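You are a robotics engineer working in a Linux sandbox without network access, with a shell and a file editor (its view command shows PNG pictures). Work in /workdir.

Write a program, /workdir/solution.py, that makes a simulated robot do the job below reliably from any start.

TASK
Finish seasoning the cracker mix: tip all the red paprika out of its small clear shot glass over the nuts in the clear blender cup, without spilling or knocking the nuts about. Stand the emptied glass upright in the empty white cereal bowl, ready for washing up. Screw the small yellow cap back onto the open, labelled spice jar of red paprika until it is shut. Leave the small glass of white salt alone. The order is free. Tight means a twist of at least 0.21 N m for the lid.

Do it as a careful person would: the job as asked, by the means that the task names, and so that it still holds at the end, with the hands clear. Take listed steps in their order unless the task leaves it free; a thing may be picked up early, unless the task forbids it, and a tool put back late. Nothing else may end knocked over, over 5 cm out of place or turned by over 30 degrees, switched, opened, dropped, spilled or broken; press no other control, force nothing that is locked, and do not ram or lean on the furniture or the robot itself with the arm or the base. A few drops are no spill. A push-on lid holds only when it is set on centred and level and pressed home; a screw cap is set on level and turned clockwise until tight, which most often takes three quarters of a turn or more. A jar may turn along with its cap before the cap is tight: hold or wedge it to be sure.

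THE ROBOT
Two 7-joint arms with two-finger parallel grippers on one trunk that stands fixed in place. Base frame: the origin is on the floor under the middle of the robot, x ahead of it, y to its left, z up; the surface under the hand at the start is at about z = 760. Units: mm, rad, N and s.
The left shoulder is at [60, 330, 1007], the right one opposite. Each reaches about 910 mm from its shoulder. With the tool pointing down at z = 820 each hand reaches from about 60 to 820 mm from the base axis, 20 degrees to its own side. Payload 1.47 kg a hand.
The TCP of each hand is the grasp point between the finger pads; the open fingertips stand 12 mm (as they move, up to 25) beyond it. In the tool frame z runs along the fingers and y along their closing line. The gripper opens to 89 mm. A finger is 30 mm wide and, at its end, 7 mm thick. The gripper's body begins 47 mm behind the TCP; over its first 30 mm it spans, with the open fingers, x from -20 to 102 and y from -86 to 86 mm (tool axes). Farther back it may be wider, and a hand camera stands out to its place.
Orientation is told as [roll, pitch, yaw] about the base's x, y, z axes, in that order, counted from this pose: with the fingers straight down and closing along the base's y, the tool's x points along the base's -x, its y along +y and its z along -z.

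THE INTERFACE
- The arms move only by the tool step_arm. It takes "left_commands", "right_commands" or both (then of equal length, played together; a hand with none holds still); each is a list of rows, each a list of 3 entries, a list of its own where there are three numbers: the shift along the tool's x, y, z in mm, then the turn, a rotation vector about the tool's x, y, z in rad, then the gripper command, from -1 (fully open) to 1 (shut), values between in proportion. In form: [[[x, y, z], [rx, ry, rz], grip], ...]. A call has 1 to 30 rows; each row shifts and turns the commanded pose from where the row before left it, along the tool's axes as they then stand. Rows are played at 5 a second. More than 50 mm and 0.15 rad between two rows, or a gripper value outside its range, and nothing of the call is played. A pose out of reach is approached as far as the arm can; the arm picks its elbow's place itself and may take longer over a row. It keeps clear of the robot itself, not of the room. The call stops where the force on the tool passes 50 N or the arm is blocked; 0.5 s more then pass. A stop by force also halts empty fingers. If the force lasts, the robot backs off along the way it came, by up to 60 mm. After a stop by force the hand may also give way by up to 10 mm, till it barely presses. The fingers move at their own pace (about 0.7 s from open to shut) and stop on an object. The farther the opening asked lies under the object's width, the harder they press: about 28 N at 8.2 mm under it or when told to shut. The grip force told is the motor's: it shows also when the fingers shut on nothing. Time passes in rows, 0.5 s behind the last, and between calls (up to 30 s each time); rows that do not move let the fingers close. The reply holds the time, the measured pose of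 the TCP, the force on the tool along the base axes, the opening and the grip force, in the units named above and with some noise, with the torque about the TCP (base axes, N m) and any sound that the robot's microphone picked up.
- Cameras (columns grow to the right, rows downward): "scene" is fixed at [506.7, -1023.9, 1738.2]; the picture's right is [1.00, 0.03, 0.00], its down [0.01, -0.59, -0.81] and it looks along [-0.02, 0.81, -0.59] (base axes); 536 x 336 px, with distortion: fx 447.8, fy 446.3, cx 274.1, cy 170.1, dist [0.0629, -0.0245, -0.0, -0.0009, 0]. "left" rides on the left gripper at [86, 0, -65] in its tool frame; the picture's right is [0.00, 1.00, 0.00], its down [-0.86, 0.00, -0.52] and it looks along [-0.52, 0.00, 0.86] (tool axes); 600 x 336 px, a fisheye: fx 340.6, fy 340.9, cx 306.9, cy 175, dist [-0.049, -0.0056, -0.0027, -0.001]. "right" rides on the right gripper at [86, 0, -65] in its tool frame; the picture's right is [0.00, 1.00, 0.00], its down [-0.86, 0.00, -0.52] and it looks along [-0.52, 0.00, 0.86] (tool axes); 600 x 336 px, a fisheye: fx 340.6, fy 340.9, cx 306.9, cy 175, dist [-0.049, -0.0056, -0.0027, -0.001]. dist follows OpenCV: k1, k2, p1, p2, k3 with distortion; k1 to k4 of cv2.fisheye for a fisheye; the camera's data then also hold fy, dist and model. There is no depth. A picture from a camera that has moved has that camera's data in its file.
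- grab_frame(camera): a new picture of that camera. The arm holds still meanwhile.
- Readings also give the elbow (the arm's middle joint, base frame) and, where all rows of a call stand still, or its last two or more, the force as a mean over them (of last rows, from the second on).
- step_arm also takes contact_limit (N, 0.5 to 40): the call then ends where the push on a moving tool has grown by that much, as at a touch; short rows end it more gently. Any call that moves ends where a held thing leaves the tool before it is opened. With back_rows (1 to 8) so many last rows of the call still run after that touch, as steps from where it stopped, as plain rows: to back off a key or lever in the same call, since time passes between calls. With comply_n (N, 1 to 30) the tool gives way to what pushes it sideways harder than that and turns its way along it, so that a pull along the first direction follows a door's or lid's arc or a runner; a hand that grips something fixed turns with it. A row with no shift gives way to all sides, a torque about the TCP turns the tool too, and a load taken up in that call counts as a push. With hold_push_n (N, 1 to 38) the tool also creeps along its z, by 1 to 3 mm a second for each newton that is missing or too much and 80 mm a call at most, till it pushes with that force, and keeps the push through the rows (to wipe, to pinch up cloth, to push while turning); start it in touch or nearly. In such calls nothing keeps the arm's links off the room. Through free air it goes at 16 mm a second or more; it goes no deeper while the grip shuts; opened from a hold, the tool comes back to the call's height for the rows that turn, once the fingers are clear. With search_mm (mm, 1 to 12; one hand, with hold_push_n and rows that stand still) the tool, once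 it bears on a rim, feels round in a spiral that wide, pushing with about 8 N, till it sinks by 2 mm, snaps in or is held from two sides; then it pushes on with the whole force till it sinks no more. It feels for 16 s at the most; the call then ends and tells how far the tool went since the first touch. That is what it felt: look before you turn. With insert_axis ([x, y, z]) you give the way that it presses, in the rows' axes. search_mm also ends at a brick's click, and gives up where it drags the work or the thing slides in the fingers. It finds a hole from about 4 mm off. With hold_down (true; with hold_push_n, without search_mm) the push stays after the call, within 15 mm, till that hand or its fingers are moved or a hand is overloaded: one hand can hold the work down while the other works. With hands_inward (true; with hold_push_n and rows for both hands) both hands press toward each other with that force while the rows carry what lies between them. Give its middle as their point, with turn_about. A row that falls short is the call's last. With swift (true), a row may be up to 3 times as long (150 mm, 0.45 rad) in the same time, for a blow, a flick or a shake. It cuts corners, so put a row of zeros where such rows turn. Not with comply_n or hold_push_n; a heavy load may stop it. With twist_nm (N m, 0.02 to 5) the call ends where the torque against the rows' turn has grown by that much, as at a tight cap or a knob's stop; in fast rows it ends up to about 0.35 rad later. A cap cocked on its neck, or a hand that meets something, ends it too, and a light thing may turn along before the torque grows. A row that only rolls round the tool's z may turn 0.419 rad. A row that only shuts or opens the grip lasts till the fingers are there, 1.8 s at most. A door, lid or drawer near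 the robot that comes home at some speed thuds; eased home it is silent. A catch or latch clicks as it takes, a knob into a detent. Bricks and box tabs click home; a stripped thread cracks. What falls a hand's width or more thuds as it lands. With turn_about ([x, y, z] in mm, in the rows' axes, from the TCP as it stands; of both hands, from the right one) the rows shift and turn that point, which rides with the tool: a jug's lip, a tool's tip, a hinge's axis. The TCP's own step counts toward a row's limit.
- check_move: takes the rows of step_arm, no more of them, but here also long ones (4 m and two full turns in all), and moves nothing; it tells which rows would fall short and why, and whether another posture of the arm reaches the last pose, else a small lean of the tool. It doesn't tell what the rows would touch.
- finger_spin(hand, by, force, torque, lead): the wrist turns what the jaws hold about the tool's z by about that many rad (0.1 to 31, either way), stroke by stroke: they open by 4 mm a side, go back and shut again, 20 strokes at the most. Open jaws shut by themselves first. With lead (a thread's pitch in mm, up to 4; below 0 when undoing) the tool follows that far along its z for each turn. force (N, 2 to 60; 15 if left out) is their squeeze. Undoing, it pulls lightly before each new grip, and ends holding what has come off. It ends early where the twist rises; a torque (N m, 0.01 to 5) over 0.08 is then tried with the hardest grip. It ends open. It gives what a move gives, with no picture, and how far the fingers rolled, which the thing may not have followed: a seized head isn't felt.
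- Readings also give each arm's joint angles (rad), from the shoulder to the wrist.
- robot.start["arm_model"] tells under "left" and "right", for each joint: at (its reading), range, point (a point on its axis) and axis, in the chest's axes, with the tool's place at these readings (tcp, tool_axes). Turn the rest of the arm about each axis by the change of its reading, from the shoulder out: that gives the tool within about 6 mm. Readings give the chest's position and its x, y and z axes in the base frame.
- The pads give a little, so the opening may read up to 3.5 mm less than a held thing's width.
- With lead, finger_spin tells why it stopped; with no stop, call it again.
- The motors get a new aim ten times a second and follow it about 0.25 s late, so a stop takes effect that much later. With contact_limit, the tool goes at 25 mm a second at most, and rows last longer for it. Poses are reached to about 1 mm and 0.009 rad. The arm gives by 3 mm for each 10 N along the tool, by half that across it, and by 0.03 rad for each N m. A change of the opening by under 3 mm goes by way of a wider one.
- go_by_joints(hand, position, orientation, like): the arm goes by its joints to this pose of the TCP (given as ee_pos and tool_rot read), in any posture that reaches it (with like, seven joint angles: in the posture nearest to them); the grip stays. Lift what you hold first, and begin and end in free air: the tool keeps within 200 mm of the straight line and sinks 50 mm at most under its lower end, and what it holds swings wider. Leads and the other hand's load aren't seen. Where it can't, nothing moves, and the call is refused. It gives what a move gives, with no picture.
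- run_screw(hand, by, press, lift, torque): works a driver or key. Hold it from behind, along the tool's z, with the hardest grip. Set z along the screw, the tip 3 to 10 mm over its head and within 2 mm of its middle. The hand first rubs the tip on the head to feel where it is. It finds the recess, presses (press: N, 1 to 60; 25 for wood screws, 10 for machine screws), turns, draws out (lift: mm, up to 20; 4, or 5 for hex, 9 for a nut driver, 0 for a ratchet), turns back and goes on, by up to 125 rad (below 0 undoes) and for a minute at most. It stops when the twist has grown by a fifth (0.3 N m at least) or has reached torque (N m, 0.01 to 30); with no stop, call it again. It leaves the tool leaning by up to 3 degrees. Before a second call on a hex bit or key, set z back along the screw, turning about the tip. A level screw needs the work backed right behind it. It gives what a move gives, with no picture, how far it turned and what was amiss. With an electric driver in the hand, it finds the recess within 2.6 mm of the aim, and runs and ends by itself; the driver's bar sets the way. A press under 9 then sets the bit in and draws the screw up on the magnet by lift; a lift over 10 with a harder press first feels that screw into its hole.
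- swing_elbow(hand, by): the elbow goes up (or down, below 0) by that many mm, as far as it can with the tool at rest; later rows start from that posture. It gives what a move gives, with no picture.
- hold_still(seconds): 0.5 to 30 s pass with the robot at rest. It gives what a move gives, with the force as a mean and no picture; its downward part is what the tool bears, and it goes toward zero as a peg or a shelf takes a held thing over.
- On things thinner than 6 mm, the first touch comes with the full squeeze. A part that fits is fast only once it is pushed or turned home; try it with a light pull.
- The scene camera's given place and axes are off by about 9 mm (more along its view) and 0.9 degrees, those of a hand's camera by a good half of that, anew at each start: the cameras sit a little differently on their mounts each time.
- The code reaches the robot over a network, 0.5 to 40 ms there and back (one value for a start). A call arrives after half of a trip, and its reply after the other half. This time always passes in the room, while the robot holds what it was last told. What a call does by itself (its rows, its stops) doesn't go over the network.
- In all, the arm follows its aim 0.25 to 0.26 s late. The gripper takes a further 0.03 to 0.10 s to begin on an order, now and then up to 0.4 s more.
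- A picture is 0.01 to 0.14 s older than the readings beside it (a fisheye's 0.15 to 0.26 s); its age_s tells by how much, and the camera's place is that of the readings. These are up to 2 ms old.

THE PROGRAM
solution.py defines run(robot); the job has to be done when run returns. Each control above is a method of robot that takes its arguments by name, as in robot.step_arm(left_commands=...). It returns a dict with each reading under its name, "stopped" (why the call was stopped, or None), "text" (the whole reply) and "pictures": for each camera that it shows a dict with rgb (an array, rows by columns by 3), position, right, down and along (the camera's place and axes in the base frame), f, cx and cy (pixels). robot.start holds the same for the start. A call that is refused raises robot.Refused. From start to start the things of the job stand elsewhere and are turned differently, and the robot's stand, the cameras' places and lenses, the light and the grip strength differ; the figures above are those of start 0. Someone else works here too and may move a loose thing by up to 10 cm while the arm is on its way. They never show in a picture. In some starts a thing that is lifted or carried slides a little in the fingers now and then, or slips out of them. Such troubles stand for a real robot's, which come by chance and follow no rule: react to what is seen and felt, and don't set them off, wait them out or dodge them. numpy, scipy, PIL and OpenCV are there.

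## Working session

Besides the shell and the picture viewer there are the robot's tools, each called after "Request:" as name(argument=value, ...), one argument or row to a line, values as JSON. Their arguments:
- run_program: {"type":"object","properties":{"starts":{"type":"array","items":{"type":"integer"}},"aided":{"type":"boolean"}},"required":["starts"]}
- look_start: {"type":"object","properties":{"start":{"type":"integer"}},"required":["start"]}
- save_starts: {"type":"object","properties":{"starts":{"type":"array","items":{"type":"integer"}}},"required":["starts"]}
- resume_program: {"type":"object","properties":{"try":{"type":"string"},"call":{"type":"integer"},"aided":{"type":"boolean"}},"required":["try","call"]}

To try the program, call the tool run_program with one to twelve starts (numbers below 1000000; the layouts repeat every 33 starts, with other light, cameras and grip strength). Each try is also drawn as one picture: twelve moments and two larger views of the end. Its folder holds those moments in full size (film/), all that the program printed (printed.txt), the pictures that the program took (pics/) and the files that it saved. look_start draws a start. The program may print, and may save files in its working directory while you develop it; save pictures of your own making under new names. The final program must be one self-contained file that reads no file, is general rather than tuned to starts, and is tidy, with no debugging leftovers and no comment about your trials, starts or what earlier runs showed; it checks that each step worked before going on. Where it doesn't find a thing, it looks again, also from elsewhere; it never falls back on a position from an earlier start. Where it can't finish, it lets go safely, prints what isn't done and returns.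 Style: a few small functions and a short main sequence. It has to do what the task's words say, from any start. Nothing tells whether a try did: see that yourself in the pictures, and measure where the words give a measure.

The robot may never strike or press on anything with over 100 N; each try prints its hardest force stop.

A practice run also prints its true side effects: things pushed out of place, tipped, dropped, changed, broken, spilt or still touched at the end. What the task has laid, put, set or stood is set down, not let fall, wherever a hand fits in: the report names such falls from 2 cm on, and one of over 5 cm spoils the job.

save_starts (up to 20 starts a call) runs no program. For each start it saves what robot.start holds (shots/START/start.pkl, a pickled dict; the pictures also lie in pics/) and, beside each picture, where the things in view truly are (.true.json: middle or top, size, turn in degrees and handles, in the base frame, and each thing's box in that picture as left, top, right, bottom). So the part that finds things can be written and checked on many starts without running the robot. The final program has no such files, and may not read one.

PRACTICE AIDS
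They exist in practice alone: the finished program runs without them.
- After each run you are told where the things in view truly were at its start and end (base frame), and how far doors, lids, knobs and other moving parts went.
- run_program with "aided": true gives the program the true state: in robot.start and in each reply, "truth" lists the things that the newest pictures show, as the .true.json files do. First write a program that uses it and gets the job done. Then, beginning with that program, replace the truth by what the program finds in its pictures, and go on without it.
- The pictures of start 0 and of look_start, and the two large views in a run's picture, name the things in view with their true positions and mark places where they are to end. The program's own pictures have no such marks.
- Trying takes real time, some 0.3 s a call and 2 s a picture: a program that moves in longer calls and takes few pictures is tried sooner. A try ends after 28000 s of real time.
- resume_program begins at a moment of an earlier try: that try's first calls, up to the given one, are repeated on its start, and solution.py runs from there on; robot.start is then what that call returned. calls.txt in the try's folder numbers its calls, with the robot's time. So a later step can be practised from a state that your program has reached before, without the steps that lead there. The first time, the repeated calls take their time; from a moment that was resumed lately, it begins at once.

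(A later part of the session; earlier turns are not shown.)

View /workdir/view/a.png

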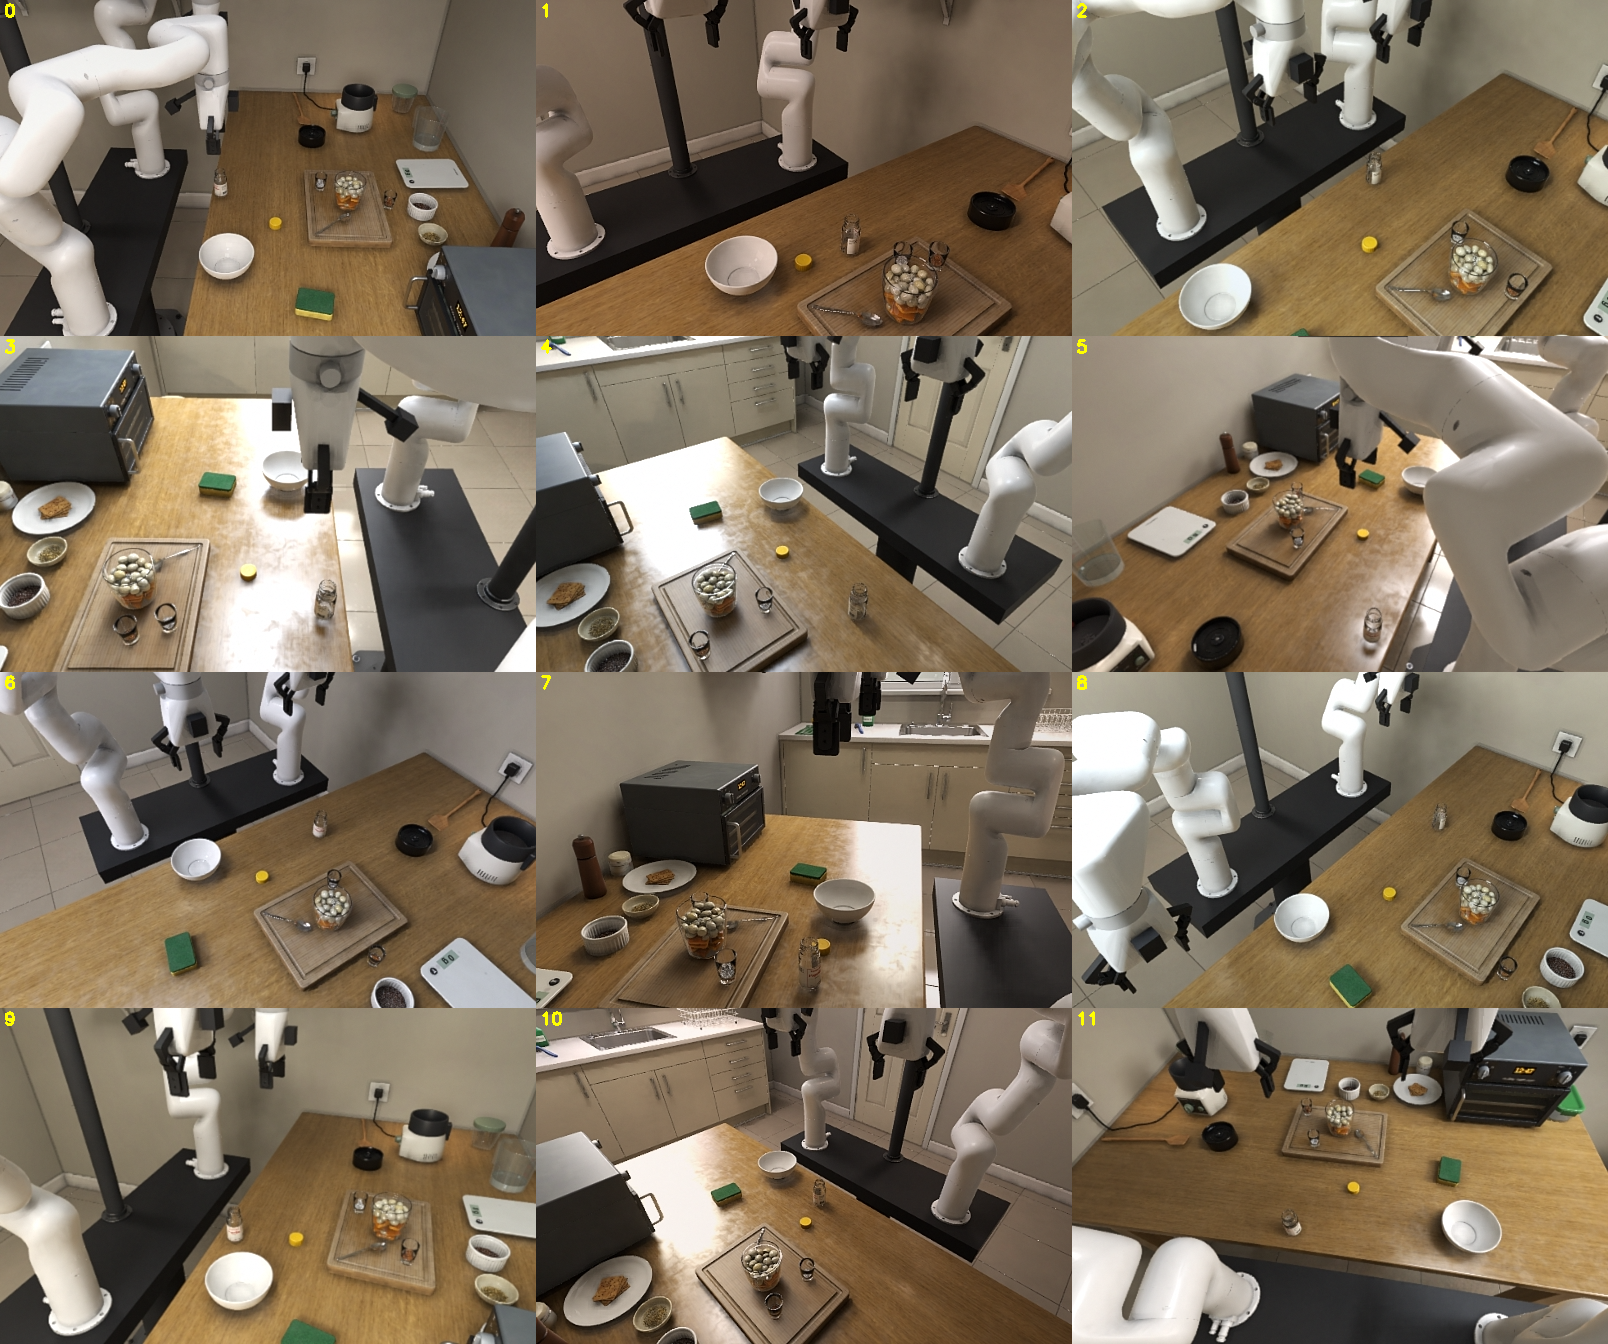

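View /workdir/view/b.png

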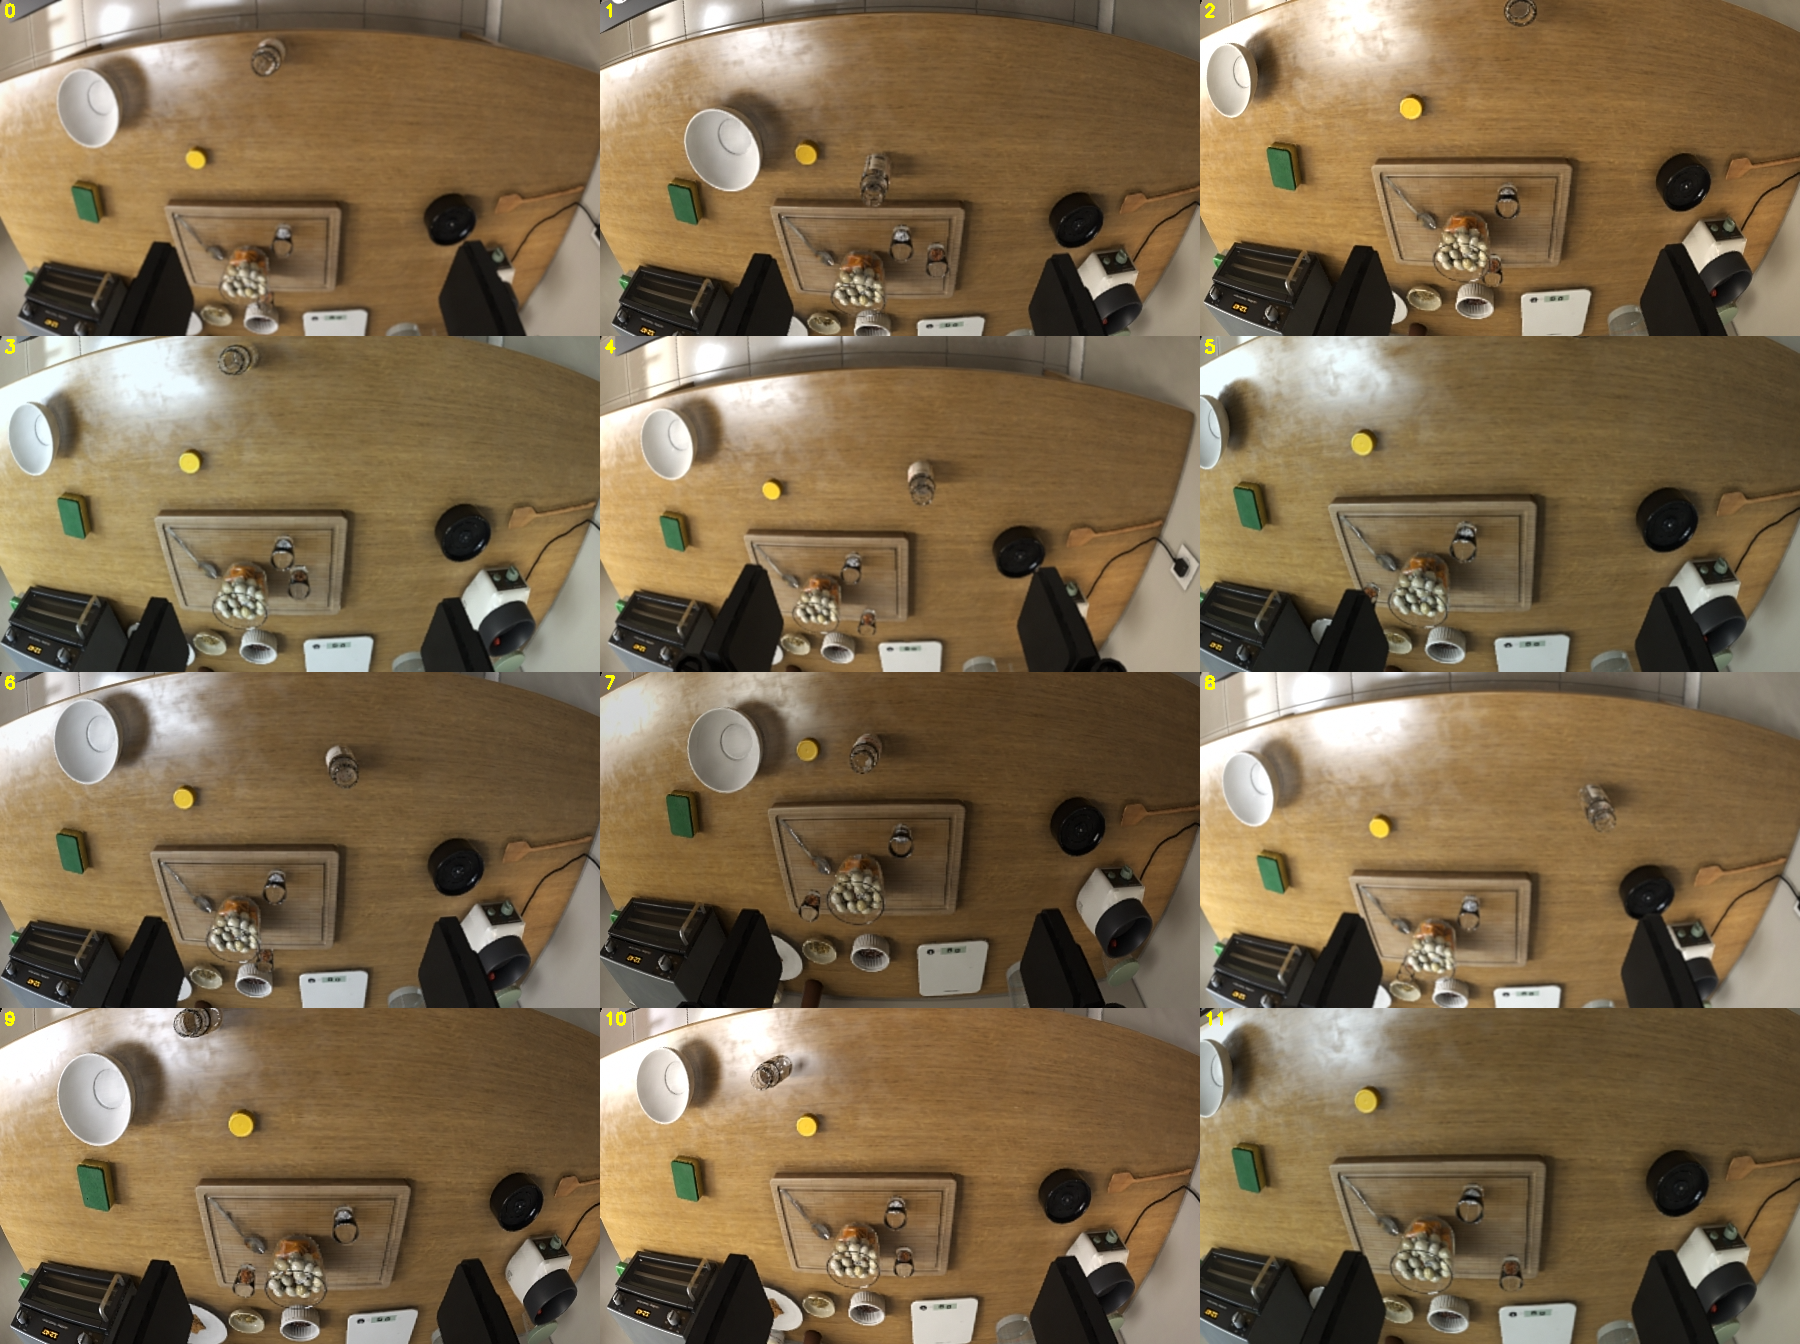

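```bash
cd /workdir; for s in 5 8 9 11 25; do python3 -c "
import json
for c in ['left']:
  for t in json.load(open('shots/$s/pics/000_'+c+'.true.json'))['things']: print($s,t)
"; done; python3 - <<'E'
import pickle
for s in range(40):
    d=pickle.load(open(f'/workdir/shots/{s}/start.pkl','rb'))
    print(s,[ (d['pictures'][c]['f'],d['pictures'][c]['cx'],d['pictures'][c]['cy'],d['pictures'][c]['rgb'].shape,d['pictures'][c]['model']) for c in ['left','right']],d['chest position'],d['left_tool_rot'],d['right_tool_rot'], (d['pictures']['left']['position']-d['left_ee_pos']).round(1),d['pictures']['left']['along'])
E
```

```text
5 {'name': 'paprika glass', 'centre': [759.0, -26.0, 816.0], 'size': [41.0, 40.0, 56.0], 'yaw': -7.0, 'tilt': 0, 'foot_top_z': [788.0, 844.0], 'box': [163, 246, 182, 275]}
5 {'name': 'blender cup', 'centre': [698.0, 101.0, 838.0], 'size': [101.0, 104.0, 100.0], 'yaw': -90.0, 'tilt': 0, 'foot_top_z': [788.0, 888.0], 'box': [185, 215, 254, 294]}
5 {'name': 'bowl', 'top': [386.0, -327.0, 768.0], 'size': [54.0, 54.0], 'yaw': -101.0}
5 {'name': 'spice jar', 'centre': [300.0, 328.0, 810.0], 'size': [43.0, 43.0, 100.0], 'yaw': -157.0, 'tilt': 0, 'foot_top_z': [760.0, 860.0], 'box': [353, -34, 403, 4]}
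5 {'name': 'salt glass', 'centre': [619.0, 176.0, 816.0], 'size': [41.0, 40.0, 56.0], 'yaw': -90.0, 'tilt': 0, 'foot_top_z': [788.0, 844.0], 'box': [250, 186, 277, 226]}
8 {'name': 'paprika glass', 'centre': [895.0, -47.0, 788.0], 'size': [41.0, 40.0, 56.0], 'yaw': 76.0, 'tilt': 0, 'foot_top_z': [760.0, 816.0], 'box': [194, 290, 214, 313]}
8 {'name': 'blender cup', 'centre': [748.0, 51.0, 838.0], 'size': [101.0, 104.0, 100.0], 'yaw': -90.0, 'tilt': 0, 'foot_top_z': [788.0, 888.0], 'box': [200, 246, 259, 312]}
8 {'name': 'bowl', 'top': [407.0, -284.0, 768.0], 'size': [54.0, 54.0], 'yaw': -49.0}
8 {'name': 'spice jar', 'centre': [466.0, 330.0, 810.0], 'size': [43.0, 43.0, 100.0], 'yaw': 170.0, 'tilt': 0, 'foot_top_z': [760.0, 860.0], 'box': [378, 111, 416, 160]}
8 {'name': 'dehydrator timer dial', 'centre': [879.0, -628.0, 975.0], 'handles': [[876.0, -628.0, 975.0]], 'moves': 'turns', 'axis': [1.0, 0.0, 0.0], 'pivot': [888.0, -628.0, 975.0], 'now': 0.0, 'shut_open': [0.0, 300.0], 'box': [9, 300, 23, 318]}
9 {'name': 'paprika glass', 'centre': [755.0, 2.0, 816.0], 'size': [41.0, 40.0, 56.0], 'yaw': 106.0, 'tilt': 0, 'foot_top_z': [788.0, 844.0], 'box': [231, 255, 256, 290]}
9 {'name': 'blender cup', 'centre': [698.0, 101.0, 838.0], 'size': [101.0, 104.0, 100.0], 'yaw': -90.0, 'tilt': 0, 'foot_top_z': [788.0, 888.0], 'box': [263, 226, 329, 302]}
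9 {'name': 'bowl', 'top': [396.0, -202.0, 768.0], 'size': [54.0, 54.0], 'yaw': -54.0}
9 {'name': 'spice jar', 'centre': [306.0, -19.0, 810.0], 'size': [43.0, 43.0, 100.0], 'yaw': 16.0, 'tilt': 0, 'foot_top_z': [760.0, 860.0], 'box': [171, -8, 226, 32]}
9 {'name': 'lid', 'centre': [470.0, 20.0, 769.0], 'size': [39.0, 39.0, 18.0], 'yaw': -90.0, 'tilt': 0, 'foot_top_z': [760.0, 778.0], 'box': [228, 101, 257, 129]}
9 {'name': 'macadamia nut', 'centre': [668.0, 103.0, 867.0], 'size': [22.0, 20.0, 18.0], 'yaw': 6.0, 'tilt': 6, 'foot_top_z': [856.0, 877.0]}
9 {'name': 'macadamia nut', 'centre': [674.0, 119.0, 865.0], 'size': [21.0, 14.0, 14.0], 'yaw': 160.0, 'tilt': 4, 'foot_top_z': [857.0, 873.0]}
9 {'name': 'salt glass', 'centre': [619.0, 176.0, 816.0], 'size': [41.0, 40.0, 56.0], 'yaw': -90.0, 'tilt': 0, 'foot_top_z': [788.0, 844.0], 'box': [332, 196, 360, 237]}
9 {'name': 'macadamia nut', 'centre': [686.0, 133.0, 861.0], 'size': [16.0, 14.0, 16.0], 'yaw': 24.0, 'tilt': 7, 'foot_top_z': [852.0, 870.0]}
11 {'name': 'paprika glass', 'centre': [719.0, 285.0, 816.0], 'size': [41.0, 40.0, 56.0], 'yaw': 102.0, 'tilt': 0, 'foot_top_z': [788.0, 844.0], 'box': [299, 247, 323, 283]}
11 {'name': 'blender cup', 'centre': [648.0, 151.0, 838.0], 'size': [101.0, 104.0, 100.0], 'yaw': -90.0, 'tilt': 0, 'foot_top_z': [788.0, 888.0], 'box': [187, 207, 258, 288]}
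11 {'name': 'bowl', 'top': [315.0, -261.0, 768.0], 'size': [54.0, 54.0], 'yaw': 19.0}
11 {'name': 'spice jar', 'centre': [257.0, 224.0, 810.0], 'size': [43.0, 43.0, 100.0], 'yaw': -121.0, 'tilt': 0, 'foot_top_z': [760.0, 860.0], 'box': [237, -47, 283, -11]}
11 {'name': 'salt glass', 'centre': [569.0, 226.0, 816.0], 'size': [41.0, 40.0, 56.0], 'yaw': -90.0, 'tilt': 0, 'foot_top_z': [788.0, 844.0], 'box': [256, 175, 284, 216]}
11 {'name': 'macadamia nut', 'centre': [653.0, 186.0, 864.0], 'size': [20.0, 16.0, 15.0], 'yaw': 174.0, 'tilt': 18, 'foot_top_z': [853.0, 875.0]}
11 {'name': 'macadamia nut', 'centre': [641.0, 156.0, 860.0], 'size': [23.0, 21.0, 18.0], 'yaw': 30.0, 'tilt': 16, 'foot_top_z': [848.0, 873.0], 'box': [219, 245, 235, 256]}
11 {'name': 'macadamia nut', 'centre': [658.0, 167.0, 861.0], 'size': [17.0, 15.0, 14.0], 'yaw': 39.0, 'tilt': 20, 'foot_top_z': [850.0, 871.0], 'box': [231, 251, 241, 261]}
11 {'name': 'macadamia nut', 'centre': [638.0, 118.0, 862.0], 'size': [23.0, 18.0, 16.0], 'yaw': 95.0, 'tilt': 8, 'foot_top_z': [852.0, 872.0], 'box': [198, 243, 212, 253]}
11 {'name': 'macadamia nut', 'centre': [652.0, 134.0, 862.0], 'size': [23.0, 18.0, 17.0], 'yaw': 25.0, 'tilt': 5, 'foot_top_z': [852.0, 872.0], 'box': [209, 247, 221, 260]}
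11 {'name': 'macadamia nut', 'centre': [672.0, 181.0, 861.0], 'size': [18.0, 11.0, 17.0], 'yaw': -33.0, 'tilt': 6, 'foot_top_z': [852.0, 871.0]}
11 {'name': 'macadamia nut', 'centre': [671.0, 157.0, 868.0], 'size': [22.0, 18.0, 17.0], 'yaw': -2.0, 'tilt': 4, 'foot_top_z': [859.0, 878.0], 'box': [224, 258, 236, 272]}
11 {'name': 'macadamia nut', 'centre': [654.0, 114.0, 871.0], 'size': [21.0, 19.0, 18.0], 'yaw': 177.0, 'tilt': 13, 'foot_top_z': [860.0, 882.0], 'box': [195, 251, 208, 264]}
11 {'name': 'macadamia nut', 'centre': [672.0, 140.0, 868.0], 'size': [19.0, 16.0, 16.0], 'yaw': -2.0, 'tilt': 4, 'foot_top_z': [860.0, 877.0], 'box': [215, 259, 225, 272]}
25 {'name': 'paprika glass', 'centre': [793.0, 88.0, 788.0], 'size': [41.0, 40.0, 56.0], 'yaw': 82.0, 'tilt': 0, 'foot_top_z': [760.0, 816.0], 'box': [259, 294, 281, 303]}
25 {'name': 'blender cup', 'centre': [648.0, 101.0, 838.0], 'size': [101.0, 104.0, 100.0], 'yaw': -90.0, 'tilt': 0, 'foot_top_z': [788.0, 888.0], 'box': [233, 215, 303, 295]}
25 {'name': 'bowl', 'top': [278.0, -286.0, 768.0], 'size': [54.0, 54.0], 'yaw': -3.0}
25 {'name': 'spice jar', 'centre': [238.0, 59.0, 810.0], 'size': [43.0, 43.0, 100.0], 'yaw': -24.0, 'tilt': 0, 'foot_top_z': [760.0, 860.0], 'box': [194, -50, 249, -8]}
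25 {'name': 'macadamia nut', 'centre': [618.0, 103.0, 867.0], 'size': [22.0, 20.0, 18.0], 'yaw': 6.0, 'tilt': 6, 'foot_top_z': [856.0, 877.0]}
25 {'name': 'macadamia nut', 'centre': [624.0, 119.0, 865.0], 'size': [21.0, 14.0, 14.0], 'yaw': 160.0, 'tilt': 4, 'foot_top_z': [857.0, 873.0]}
25 {'name': 'cereal bowl', 'centre': [278.0, -286.0, 794.0], 'size': [150.0, 148.0, 68.0], 'yaw': -3.0, 'tilt': 0, 'foot_top_z': [760.0, 828.0], 'box': [-10, -21, 81, 104]}
25 {'name': 'salt glass', 'centre': [569.0, 176.0, 816.0], 'size': [41.0, 40.0, 56.0], 'yaw': -90.0, 'tilt': 0, 'foot_top_z': [788.0, 844.0], 'box': [304, 184, 334, 225]}
25 {'name': 'macadamia nut', 'centre': [636.0, 133.0, 861.0], 'size': [16.0, 14.0, 16.0], 'yaw': 24.0, 'tilt': 7, 'foot_top_z': [852.0, 870.0]}
25 {'name': 'macadamia nut', 'centre': [641.0, 106.0, 860.0], 'size': [23.0, 21.0, 18.0], 'yaw': 30.0, 'tilt': 16, 'foot_top_z': [848.0, 873.0], 'box': [265, 255, 280, 265]}
25 {'name': 'macadamia nut', 'centre': [638.0, 68.0, 862.0], 'size': [23.0, 18.0, 16.0], 'yaw': 95.0, 'tilt': 8, 'foot_top_z': [852.0, 872.0], 'box': [244, 254, 255, 263]}
25 {'name': 'macadamia nut', 'centre': [653.0, 136.0, 864.0], 'size': [20.0, 16.0, 15.0], 'yaw': 174.0, 'tilt': 18, 'foot_top_z': [853.0, 875.0], 'box': [286, 261, 297, 271]}
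25 {'name': 'lid', 'centre': [420.0, 20.0, 769.0], 'size': [39.0, 39.0, 18.0], 'yaw': -90.0, 'tilt': 0, 'foot_top_z': [760.0, 778.0], 'box': [196, 84, 226, 113]}
25 {'name': 'macadamia nut', 'centre': [654.0, 64.0, 871.0], 'size': [21.0, 19.0, 18.0], 'yaw': 177.0, 'tilt': 13, 'foot_top_z': [860.0, 882.0], 'box': [240, 261, 253, 274]}
25 {'name': 'macadamia nut', 'centre': [652.0, 84.0, 862.0], 'size': [23.0, 18.0, 17.0], 'yaw': 25.0, 'tilt': 5, 'foot_top_z': [852.0, 872.0], 'box': [252, 256, 266, 270]}
25 {'name': 'macadamia nut', 'centre': [658.0, 117.0, 861.0], 'size': [17.0, 15.0, 14.0], 'yaw': 39.0, 'tilt': 20, 'foot_top_z': [850.0, 871.0], 'box': [276, 259, 286, 271]}
0 [(340.6, 306.9, 175.0, (336, 600, 3), 'fisheye'), (340.6, 306.9, 175.0, (336, 600, 3), 'fisheye')] [-0.1, 0.1, 1007.1] [0.0, 0.0, 0.0] [0.0, 0.0, 0.0] [-86.2   0.3  63.6] [ 5.164e-01 -2.000e-04 -8.564e-01]
1 [(340.6, 306.9, 175.0, (336, 600, 3), 'fisheye'), (340.6, 306.9, 175.0, (336, 600, 3), 'fisheye')] [-0.0, -0.0, 1006.9] [0.0, 0.0, 0.0] [0.0, 0.0, 0.0] [-86.9   0.6  63.4] [ 0.5157  0.0016 -0.8568]
2 [(340.6, 306.9, 175.0, (336, 600, 3), 'fisheye'), (340.6, 306.9, 175.0, (336, 600, 3), 'fisheye')] [-0.0, -0.0, 1007.2] [0.0, 0.0, 0.0] [0.0, 0.0, 0.0] [-86.6  -0.4  63.5] [ 0.5191  0.0028 -0.8547]
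3 [(340.6, 306.9, 175.0, (336, 600, 3), 'fisheye'), (340.6, 306.9, 175.0, (336, 600, 3), 'fisheye')] [0.1, 0.1, 1007.0] [0.0, 0.0, 0.0] [0.002, -0.001, 0.0] [-86.7   0.2  63.4] [ 5.171e-01  4.000e-04 -8.559e-01]
4 [(340.6, 306.9, 175.0, (336, 600, 3), 'fisheye'), (340.6, 306.9, 175.0, (336, 600, 3), 'fisheye')] [0.0, 0.0, 1007.0] [0.0, 0.0, -0.002] [0.0, 0.0, 0.0] [-86.4   0.5  63.7] [ 5.167e-01 -3.000e-04 -8.562e-01]
5 [(340.6, 306.9, 175.0, (336, 600, 3), 'fisheye'), (340.6, 306.9, 175.0, (336, 600, 3), 'fisheye')] [-0.1, 0.2, 1007.1] [0.0, 0.0, 0.0] [0.0, 0.0, 0.0] [-85.9   0.5  63.5] [ 5.180e-01 -2.000e-04 -8.554e-01]
6 [(340.6, 306.9, 175.0, (336, 600, 3), 'fisheye'), (340.6, 306.9, 175.0, (336, 600, 3), 'fisheye')] [-0.0, 0.1, 1007.1] [0.0, 0.0, 0.0] [0.0, 0.0, 0.0] [-86.6   0.5  63.3] [ 0.5182 -0.0014 -0.8553]
7 [(340.6, 306.9, 175.0, (336, 600, 3), 'fisheye'), (340.6, 306.9, 175.0, (336, 600, 3), 'fisheye')] [0.1, 0.1, 1007.0] [0.0, 0.0, 0.0] [0.0, 0.0, 0.0] [-86.4   0.4  63.7] [ 5.169e-01  2.000e-04 -8.561e-01]
8 [(340.6, 306.9, 175.0, (336, 600, 3), 'fisheye'), (340.6, 306.9, 175.0, (336, 600, 3), 'fisheye')] [0.1, -0.3, 1006.9] [0.0, 0.0, 0.0] [0.0, 0.0, 0.0] [-86.1  -0.4  63.6] [ 0.5182  0.0012 -0.8552]
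9 [(340.6, 306.9, 175.0, (336, 600, 3), 'fisheye'), (340.6, 306.9, 175.0, (336, 600, 3), 'fisheye')] [-0.0, -0.0, 1007.0] [0.0, 0.0, 0.0] [0.002, -0.001, 0.0] [-86.1  -0.4  64. ] [ 5.169e-01 -1.000e-04 -8.560e-01]
10 [(340.6, 306.9, 175.0, (336, 600, 3), 'fisheye'), (340.6, 306.9, 175.0, (336, 600, 3), 'fisheye')] [0.1, -0.0, 1007.1] [0.0, 0.0, 0.0] [0.0, 0.0, 0.0] [-86.8   0.   63.5] [ 5.179e-01  7.000e-04 -8.554e-01]
11 [(340.6, 306.9, 175.0, (336, 600, 3), 'fisheye'), (340.6, 306.9, 175.0, (336, 600, 3), 'fisheye')] [0.0, 0.0, 1007.0] [0.0, 0.0, 0.0] [0.0, 0.0, 0.0] [-86.7   0.2  63.6] [ 5.172e-01  1.000e-04 -8.559e-01]
12 [(340.6, 306.9, 175.0, (336, 600, 3), 'fisheye'), (340.6, 306.9, 175.0, (336, 600, 3), 'fisheye')] [-0.1, -0.0, 1007.1] [0.0, 0.0, 0.0] [0.0, 0.0, 0.0] [-86.3   0.8  63.5] [ 0.5172 -0.0015 -0.8559]
13 [(340.6, 306.9, 175.0, (336, 600, 3), 'fisheye'), (340.6, 306.9, 175.0, (336, 600, 3), 'fisheye')] [-0.0, 0.3, 1007.2] [0.0, 0.0, 0.0] [0.0, 0.0, 0.0] [-85.8  -0.3  63.7] [ 5.162e-01 -2.000e-04 -8.564e-01]
14 [(340.6, 306.9, 175.0, (336, 600, 3), 'fisheye'), (340.6, 306.9, 175.0, (336, 600, 3), 'fisheye')] [0.1, -0.2, 1007.0] [0.0, 0.0, 0.0] [0.0, 0.0, 0.0] [-86.1  -0.5  63.8] [ 0.5175 -0.0021 -0.8557]
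15 [(340.6, 306.9, 175.0, (336, 600, 3), 'fisheye'), (340.6, 306.9, 175.0, (336, 600, 3), 'fisheye')] [0.1, -0.0, 1007.2] [0.0, 0.0, 0.0] [0.0, 0.0, 0.0] [-86.   -0.6  63.2] [ 0.5168  0.0011 -0.8562]
16 [(340.6, 306.9, 175.0, (336, 600, 3), 'fisheye'), (340.6, 306.9, 175.0, (336, 600, 3), 'fisheye')] [-0.1, 0.1, 1007.1] [0.0, 0.0, 0.0] [0.0, 0.0, 0.0] [-86.5  -0.5  63.6] [ 0.5174 -0.0012 -0.8558]
17 [(340.6, 306.9, 175.0, (336, 600, 3), 'fisheye'), (340.6, 306.9, 175.0, (336, 600, 3), 'fisheye')] [-0.1, 0.0, 1007.0] [0.0, 0.0, 0.0] [0.0, 0.0, 0.0] [-86.3  -0.7  63.3] [ 5.17e-01 -2.00e-04 -8.56e-01]
18 [(340.6, 306.9, 175.0, (336, 600, 3), 'fisheye'), (340.6, 306.9, 175.0, (336, 600, 3), 'fisheye')] [-0.0, -0.1, 1007.0] [0.0, 0.0, 0.0] [0.0, 0.0, 0.0] [-86.4   0.3  63.6] [ 5.159e-01 -3.000e-04 -8.566e-01]
19 [(340.6, 306.9, 175.0, (336, 600, 3), 'fisheye'), (340.6, 306.9, 175.0, (336, 600, 3), 'fisheye')] [-0.0, -0.1, 1007.1] [0.0, 0.0, 0.0] [0.0, -0.001, 0.0] [-85.8   0.1  63.3] [ 5.173e-01 -2.000e-04 -8.558e-01]
20 [(340.6, 306.9, 175.0, (336, 600, 3), 'fisheye'), (340.6, 306.9, 175.0, (336, 600, 3), 'fisheye')] [-0.2, -0.0, 1007.0] [0.0, 0.0, 0.0] [0.0, 0.0, 0.0] [-86.7  -0.2  63.4] [ 5.165e-01 -2.000e-04 -8.563e-01]
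21 [(340.6, 306.9, 175.0, (336, 600, 3), 'fisheye'), (340.6, 306.9, 175.0, (336, 600, 3), 'fisheye')] [0.1, 0.2, 1007.0] [0.0, 0.0, 0.0] [0.0, 0.0, 0.0] [-85.7  -0.1  63.2] [ 0.5168 -0.0009 -0.8561]
22 [(340.6, 306.9, 175.0, (336, 600, 3), 'fisheye'), (340.6, 306.9, 175.0, (336, 600, 3), 'fisheye')] [0.0, -0.1, 1007.2] [0.0, 0.0, 0.0] [0.0, 0.0, 0.0] [-86.5   0.3  63.6] [ 5.171e-01 -2.000e-04 -8.560e-01]
23 [(340.6, 306.9, 175.0, (336, 600, 3), 'fisheye'), (340.6, 306.9, 175.0, (336, 600, 3), 'fisheye')] [0.0, 0.0, 1007.0] [0.0, 0.0, 0.0] [0.0, 0.0, 0.0] [-86.4   0.   63.4] [ 0.5165 -0.001  -0.8563]
24 [(340.6, 306.9, 175.0, (336, 600, 3), 'fisheye'), (340.6, 306.9, 175.0, (336, 600, 3), 'fisheye')] [0.2, 0.1, 1007.0] [0.0, 0.0, 0.0] [0.0, 0.0, 0.0] [-86.5  -0.7  63.5] [ 5.156e-01  6.000e-04 -8.569e-01]
25 [(340.6, 306.9, 175.0, (336, 600, 3), 'fisheye'), (340.6, 306.9, 175.0, (336, 600, 3), 'fisheye')] [-0.2, -0.0, 1007.1] [0.0, 0.0, 0.0] [0.0, 0.0, 0.0] [-86.2   0.5  63.4] [ 5.152e-01 -8.000e-04 -8.571e-01]
26 [(340.6, 306.9, 175.0, (336, 600, 3), 'fisheye'), (340.6, 306.9, 175.0, (336, 600, 3), 'fisheye')] [-0.2, -0.1, 1007.0] [0.0, 0.0, 0.0] [0.0, 0.0, 0.0] [-86.9  -0.2  63.1] [ 5.165e-01  2.000e-04 -8.563e-01]
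27 [(340.6, 306.9, 175.0, (336, 600, 3), 'fisheye'), (340.6, 306.9, 175.0, (336, 600, 3), 'fisheye')] [-0.0, -0.0, 1007.0] [0.0, 0.0, 0.0] [0.0, 0.0, 0.0] [-86.3  -0.2  63.6] [ 0.5184 -0.     -0.8552]
28 [(340.6, 306.9, 175.0, (336, 600, 3), 'fisheye'), (340.6, 306.9, 175.0, (336, 600, 3), 'fisheye')] [0.1, 0.0, 1007.2] [0.0, 0.0, 0.0] [0.0, 0.0, 0.0] [-86.1   0.4  63.5] [ 5.176e-01 -1.000e-04 -8.556e-01]
29 [(340.6, 306.9, 175.0, (336, 600, 3), 'fisheye'), (340.6, 306.9, 175.0, (336, 600, 3), 'fisheye')] [0.0, 0.0, 1006.8] [0.0, 0.0, 0.0] [0.0, 0.0, 0.0] [-86.4  -0.3  63.4] [ 5.157e-01  5.000e-04 -8.568e-01]
30 [(340.6, 306.9, 175.0, (336, 600, 3), 'fisheye'), (340.6, 306.9, 175.0, (336, 600, 3), 'fisheye')] [0.1, -0.1, 1007.0] [0.0, 0.0, 0.0] [0.002, -0.002, 0.0] [-86.6   0.1  63.9] [ 5.182e-01 -6.000e-04 -8.553e-01]
31 [(340.6, 306.9, 175.0, (336, 600, 3), 'fisheye'), (340.6, 306.9, 175.0, (336, 600, 3), 'fisheye')] [0.0, -0.0, 1007.0] [0.002, -0.002, 0.0] [0.0, 0.0, 0.0] [-86.7  -0.1  63.6] [ 0.5169  0.0009 -0.8561]
32 [(340.6, 306.9, 175.0, (336, 600, 3), 'fisheye'), (340.6, 306.9, 175.0, (336, 600, 3), 'fisheye')] [0.2, -0.0, 1006.9] [0.0, 0.0, 0.0] [0.0, 0.0, 0.0] [-86.3  -0.6  63.2] [ 0.518  -0.     -0.8553]
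33 [(340.6, 306.9, 175.0, (336, 600, 3), 'fisheye'), (340.6, 306.9, 175.0, (336, 600, 3), 'fisheye')] [-0.2, 0.2, 1007.0] [0.0, 0.0, 0.0] [0.0, 0.0, 0.0] [-86.5  -0.3  63.6] [ 5.164e-01  5.000e-04 -8.563e-01]
34 [(340.6, 306.9, 175.0, (336, 600, 3), 'fisheye'), (340.6, 306.9, 175.0, (336, 600, 3), 'fisheye')] [-0.0, 0.0, 1007.0] [0.0, 0.0, 0.0] [0.0, 0.0, 0.0] [-85.9  -0.5  63.1] [ 5.174e-01 -8.000e-04 -8.557e-01]
35 [(340.6, 306.9, 175.0, (336, 600, 3), 'fisheye'), (340.6, 306.9, 175.0, (336, 600, 3), 'fisheye')] [0.1, -0.0, 1007.0] [0.0, 0.0, 0.0] [0.0, 0.0, 0.0] [-85.8  -0.2  63.5] [ 0.5173  0.0013 -0.8559]
36 [(340.6, 306.9, 175.0, (336, 600, 3), 'fisheye'), (340.6, 306.9, 175.0, (336, 600, 3), 'fisheye')] [0.0, -0.0, 1007.1] [0.0, 0.0, 0.0] [0.0, 0.0, 0.0] [-86.3   0.4  64. ] [ 0.5165  0.0012 -0.8562]
37 [(340.6, 306.9, 175.0, (336, 600, 3), 'fisheye'), (340.6, 306.9, 175.0, (336, 600, 3), 'fisheye')] [-0.0, -0.1, 1007.0] [0.0, 0.0, 0.0] [0.0, 0.0, 0.0] [-86.7   0.3  63.3] [ 5.175e-01 -1.000e-04 -8.557e-01]
38 [(340.6, 306.9, 175.0, (336, 600, 3), 'fisheye'), (340.6, 306.9, 175.0, (336, 600, 3), 'fisheye')] [-0.1, 0.1, 1006.9] [0.0, -0.002, 0.0] [0.0, 0.0, 0.0] [-85.7  -0.3  63.4] [ 5.172e-01  2.000e-04 -8.558e-01]
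39 [(340.6, 306.9, 175.0, (336, 600, 3), 'fisheye'), (340.6, 306.9, 175.0, (336, 600, 3), 'fisheye')] [0.0, -0.1, 1007.1] [0.0, 0.0, 0.0] [0.0, 0.0, 0.0] [-85.8  -0.4  63.6] [ 5.190e-01 -1.000e-04 -8.548e-01]
```

Request:
look_start(
  start=25,
)

```text
time_s: 0.0
left_ee_pos: [358.0, 158.6, 1171.9]
left_tool_rot: [0.0, 0.0, 0.0]
left_force: [0.4, -0.5, 0.0]
left_torque: [0.01, 0.0, 0.02]
left_grip_width: 88.8
left_finger_force: 0.1
left_joint angles: [0.756, -0.394, -0.168, 1.829, -0.065, 1.702, -2.55]
left_elbow: [18.8, 379.3, 1296.4]
right_ee_pos: [363.7, -143.9, 1168.5]
right_tool_rot: [0.0, 0.0, 0.0]
right_force: [-1.0, -0.3, -0.5]
right_torque: [-0.02, -0.01, 0.02]
right_grip_width: 88.6
right_finger_force: 0.1
right_joint angles: [1.094, -0.391, -0.396, 1.808, -0.148, 1.696, -2.435]
right_elbow: [46.5, -398.8, 1294.7]
chest position: [-0.2, -0.0, 1007.1]
chest axes: [[1.0, -0.0002, 0.0], [0.0002, 1.0, 0.0], [0.0, 0.0, 1.0]]
pictures: runs/003_start25/pics/000_scene.png, runs/003_start25/pics/000_right.png, runs/003_start25/pics/000_left.png
```

View /workdir/runs/003_start25/pics/000_scene.png

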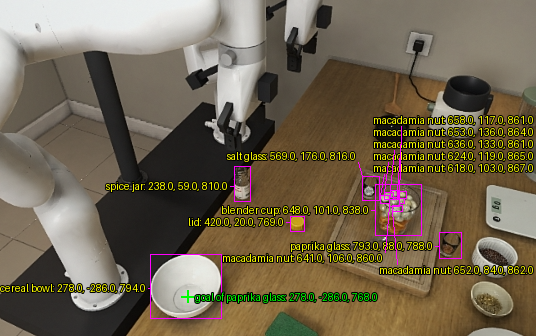

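```bash
cd /workdir; cat > tools/base.py <<'E'
import time, pickle
import numpy as np, cv2
from scipy.spatial.transform import Rotation as Rot
R0=np.diag([-1.,1.,-1.])
def rot_of(rpy): return Rot.from_euler('xyz',rpy).as_matrix()@R0
def rpy_of(R): return Rot.from_matrix(R@R0).as_euler('xyz')
def Rz(a): return Rot.from_euler('z',a).as_matrix()
def tool(az=0.,tilt=0.,roll=0.):
    """fingers lean by tilt toward azimuth az; roll 0: camera below/behind; pi: camera above"""
    return Rz(az)@Rot.from_euler('y',-tilt).as_matrix()@R0@Rz(roll)
class Arm:
    def __init__(s,robot,name,st):
        s.robot,s.name,s.st=robot,name,st; s.grip=-1.
    @property
    def p(s): return np.array(s.st['r'][s.name+'_ee_pos'],float)
    @property
    def R(s): return rot_of(s.st['r'][s.name+'_tool_rot'])
    def get(s,k): return np.array(s.st['r'][s.name+'_'+k],float)
    def rows(s,way,step=40.,turn=0.12):
        p,R=s.p,s.R; out=[]
        for p1,R1 in way:
            p1=np.array(p1,float); w=Rot.from_matrix(R.T@R1).as_rotvec()
            n=max(1,int(np.ceil(max(np.linalg.norm(p1-p)/step,np.linalg.norm(w)/turn))))
            dR=Rot.from_rotvec(w/n).as_matrix(); d=(p1-p)/n
            for i in range(n):
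                out.append([(R.T@d).tolist(),(w/n).tolist(),s.grip]); R=R@dR
            p=p1
        return out
    def play(s,rows,**k):
        for i in range(0,len(rows),30):
            r=s.robot.step_arm(**{s.name+'_commands':rows[i:i+30]},**k); s.st['r']=r
            if r['stopped']: print('STOPPED',r['stopped']); break
        return r
    def go(s,p,R=None,step=40.,turn=0.12,**k):
        R=s.R if R is None else R
        r=s.play(s.rows([(p,R)],step,turn),**k)
        print(s.name,'go',np.round(p,1),'err',np.round(s.p-p,1),round(np.linalg.norm(Rot.from_matrix(s.R.T@R).as_rotvec()),3),'q',s.get('joint angles'),'t',r['time_s'])
        return r
    def setgrip(s,g,n=1):
        s.grip=g; return s.play([[[0,0,0],[0,0,0],g]]*n)
    def joints(s,p,R,like=None):
        k={} if like is None else dict(like=list(like))
        r=s.robot.go_by_joints(hand=s.name,position=list(map(float,p)),orientation=rpy_of(R).tolist(),**k); s.st['r']=r
        print(s.name,'joints',np.round(p,1),'err',np.round(s.p-p,1),'q',s.get('joint angles'),'t',r['time_s'],r['stopped'])
        return r
    def look(s,cam=None):
        r=s.robot.grab_frame(camera=cam or s.name)
        if s.name+'_ee_pos' in r: s.st['r']=r
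        return r['pictures'][cam or s.name]
E
cat > tools/mk.sh <<'E'
#!/bin/bash
cat /workdir/tools/base.py "$1" > /workdir/solution.py
E
chmod +x tools/mk.sh; mkdir -p exp; cat > exp/e1.py <<'E'
def run(robot):
    st={'r':robot.start}; L=Arm(robot,'left',st); Rr=Arm(robot,'right',st)
    T={t['name']:t for t in robot.start['truth']}
    print(robot.start['truth'])
    t0=time.time()
    r=L.go([500,200,1100],tool()); print(time.time()-t0); print(r.keys(), r['pictures'].keys()); print(r['text'])
    r=robot.grab_frame(camera='left'); print(time.time()-t0); print(r.keys(), r['text'], r.get('truth'))
    g=np.array(T['paprika glass']['centre']); j=np.array(T['spice jar']['centre']); b=np.array(T['blender cup']['centre'])
    L.go([b[0]-60,b[1]+30,1000],tool()); L.look()
    L.go([g[0]-20,g[1],960],tool(0,.3)); L.look()
    L.go([b[0]-79,b[1]+75,930],tool()); L.look()
    L.go([j[0],j[1],950],tool()); L.look()
    L.go([j[0]+30,j[1],900],tool()); L.look()
    L.go([j[0]-60,j[1],900],tool()); L.look()
    L.go([j[0]-60,j[1],960],tool())
    L.go([b[0]-228,b[1]-81,960],tool()); 
    L.go([b[0]-228,b[1]-81,830],tool()); L.look()
    L.setgrip(0); L.look(); print(st['r']['text'])
    L.setgrip(1); L.look(); print(st['r']['text'])
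    L.setgrip(-1)
    L.go([b[0]-228,b[1]-81,1000],tool()); 
    print(robot.check_move(left_commands=L.rows([([894,123,800],tool())],4000,6))['text'])
    print(robot.check_move(left_commands=L.rows([([894,123,800],tool(0,.7))],4000,6)))
E
tools/mk.sh exp/e1.py
```

```text
(no output)
```

Request:
run_program(
  starts=[24],
  aided=true,
)

```text
start 24: the program ran to its end; ended at 22 s after 26 calls; force stops 0; side effects: none; picture: runs/004_start24/film.png
truly, at the start (base frame, mm): paprika glass middle [738.0, 150.0, 816.0], turned -109.0 degrees; blender cup middle [698.0, 51.0, 838.0], turned -90.0 degrees; bowl top [406.0, -167.0, 768.0], turned -68.0 degrees; spice jar middle [410.0, 52.0, 810.0], turned 134.0 degrees; cereal bowl middle [406.0, -167.0, 794.0], turned -68.0 degrees; lid middle [470.0, -30.0, 769.0], turned -90.0 degrees; macadamia nut middle [668.0, 53.0, 867.0], turned 6.0 degrees
truly, at the end (base frame, mm): paprika glass middle [738.0, 150.0, 816.0], turned -109.0 degrees; blender cup middle [698.0, 51.0, 838.0], turned -90.0 degrees; bowl top [406.0, -167.0, 768.0], turned -68.0 degrees; spice jar middle [410.0, 52.0, 810.0], turned 134.0 degrees; lid middle [470.0, -30.0, 769.0], turned -90.0 degrees; macadamia nut middle [670.0, 29.0, 861.0], turned 117.0 degrees; macadamia nut middle [668.0, 53.0, 867.0], turned 6.0 degrees; cereal bowl middle [406.0, -167.0, 794.0], turned -68.0 degrees; macadamia nut middle [688.0, 18.0, 862.0], turned 95.0 degrees; macadamia nut middle [674.0, 69.0, 865.0], turned 160.0 degrees; macadamia nut middle [682.0, 39.0, 859.0], turned 166.0 degrees; macadamia nut middle [704.0, 14.0, 871.0], turned 177.0 degrees; macadamia nut middle [691.0, 56.0, 860.0], turned 30.0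 degrees; macadamia nut middle [702.0, 34.0, 862.0], turned 25.0 degrees; macadamia nut middle [686.0, 83.0, 861.0], turned 24.0 degrees; teaspoon middle [647.0, -54.0, 795.0], turned 36.0 degrees
94] t 21.8
left hand would fall short: row 1 (row 1: the arm is stretched; short by 200.0 mm and 0.0 rad; no clear posture reaches the last pose from here)
{'stopped': None, 'text': 'every row is in reach', 'every row is in reach': '', 'truth': [{'name': 'paprika glass', 'centre': [738.0, 150.0, 816.0], 'size': [41.0, 40.0, 56.0], 'yaw': -109.0, 'tilt': 0, 'foot_top_z': [788.0, 844.0]}, {'name': 'blender cup', 'centre': [698.0, 51.0, 838.0], 'size': [101.0, 104.0, 100.0], 'yaw': -90.0, 'tilt': 0, 'foot_top_z': [788.0, 888.0]}, {'name': 'bowl', 'top': [406.0, -167.0, 768.0], 'size': [54.0, 54.0], 'yaw': -68.0}, {'name': 'spice jar', 'centre': [410.0, 52.0, 810.0], 'size': [43.0, 43.0, 100.0], 'yaw': 134.0, 'tilt': 0, 'foot_top_z': [760.0, 860.0]}, {'name': 'lid', 'centre': [470.0, -30.0, 769.0], 'size': [39.0, 39.0, 18.0], 'yaw': -90.0, 'tilt': 0, 'foot_top_z': [760.0, 778.0]}, {'name': 'macadamia nut', 'centre': [670.0, 29.0, 861.0], 'size': [22.0, 14.0, 16.0], 'yaw': 117.0, 'tilt': 16, 'foot_top_z': [850.0, 872.0]}, {'name': 'macadamia nut', 'centre': [668.0, 53.0, 867.0], 'size': [22.0, 20.0, 18.0], 'yaw': 6.0, 'tilt': 6, 'foot_top_z': [856.0, 877.0]}, {'name': 'cereal bowl', 'centre': [406.0, -167.0, 794.0], 'size': [150.0, 148.0, 68.0], 'yaw': -68.0, 'tilt': 0, 'foot_top_z': [760.0, 828.0]}, {'name': 'macadamia nut', 'centre': [688.0, 18.0, 862.0], 'size': [23.0, 18.0, 16.0], 'yaw': 95.0, 'tilt': 8, 'foot_top_z': [852.0, 872.0]}, {'name': 'macadamia nut', 'centre': [674.0, 69.0, 865.0], 'size': [21.0, 14.0, 14.0], 'yaw': 160.0, 'tilt': 4, 'foot_top_z': [857.0, 873.0]}, {'name':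 'macadamia nut', 'centre': [682.0, 39.0, 859.0], 'size': [19.0, 13.0, 14.0], 'yaw': 166.0, 'tilt': 3, 'foot_top_z': [851.0, 866.0]}, {'name': 'macadamia nut', 'centre': [704.0, 14.0, 871.0], 'size': [21.0, 19.0, 18.0], 'yaw': 177.0, 'tilt': 13, 'foot_top_z': [860.0, 882.0]}, {'name': 'macadamia nut', 'centre': [691.0, 56.0, 860.0], 'size': [23.0, 21.0, 18.0], 'yaw': 30.0, 'tilt': 16, 'foot_top_z': [848.0, 873.0]}, {'name': 'macadamia nut', 'centre': [702.0, 34.0, 862.0], 'size': [23.0, 18.0, 17.0], 'yaw': 25.0, 'tilt': 5, 'foot_top_z': [852.0, 872.0]}, {'name': 'macadamia nut', 'centre': [686.0, 83.0, 861.0], 'size': [16.0, 14.0, 16.0], 'yaw': 24.0, 'tilt': 7, 'foot_top_z': [852.0, 870.0]}, {'name': 'teaspoon', 'centre': [647.0, -54.0, 795.0], 'size': [140.0, 29.0, 14.0], 'yaw': 36.0, 'tilt': 0, 'foot_top_z': [788.0, 802.0], 'handles': [[631.0, -65.0, 795.0]]}], 'pictures': {}}
```

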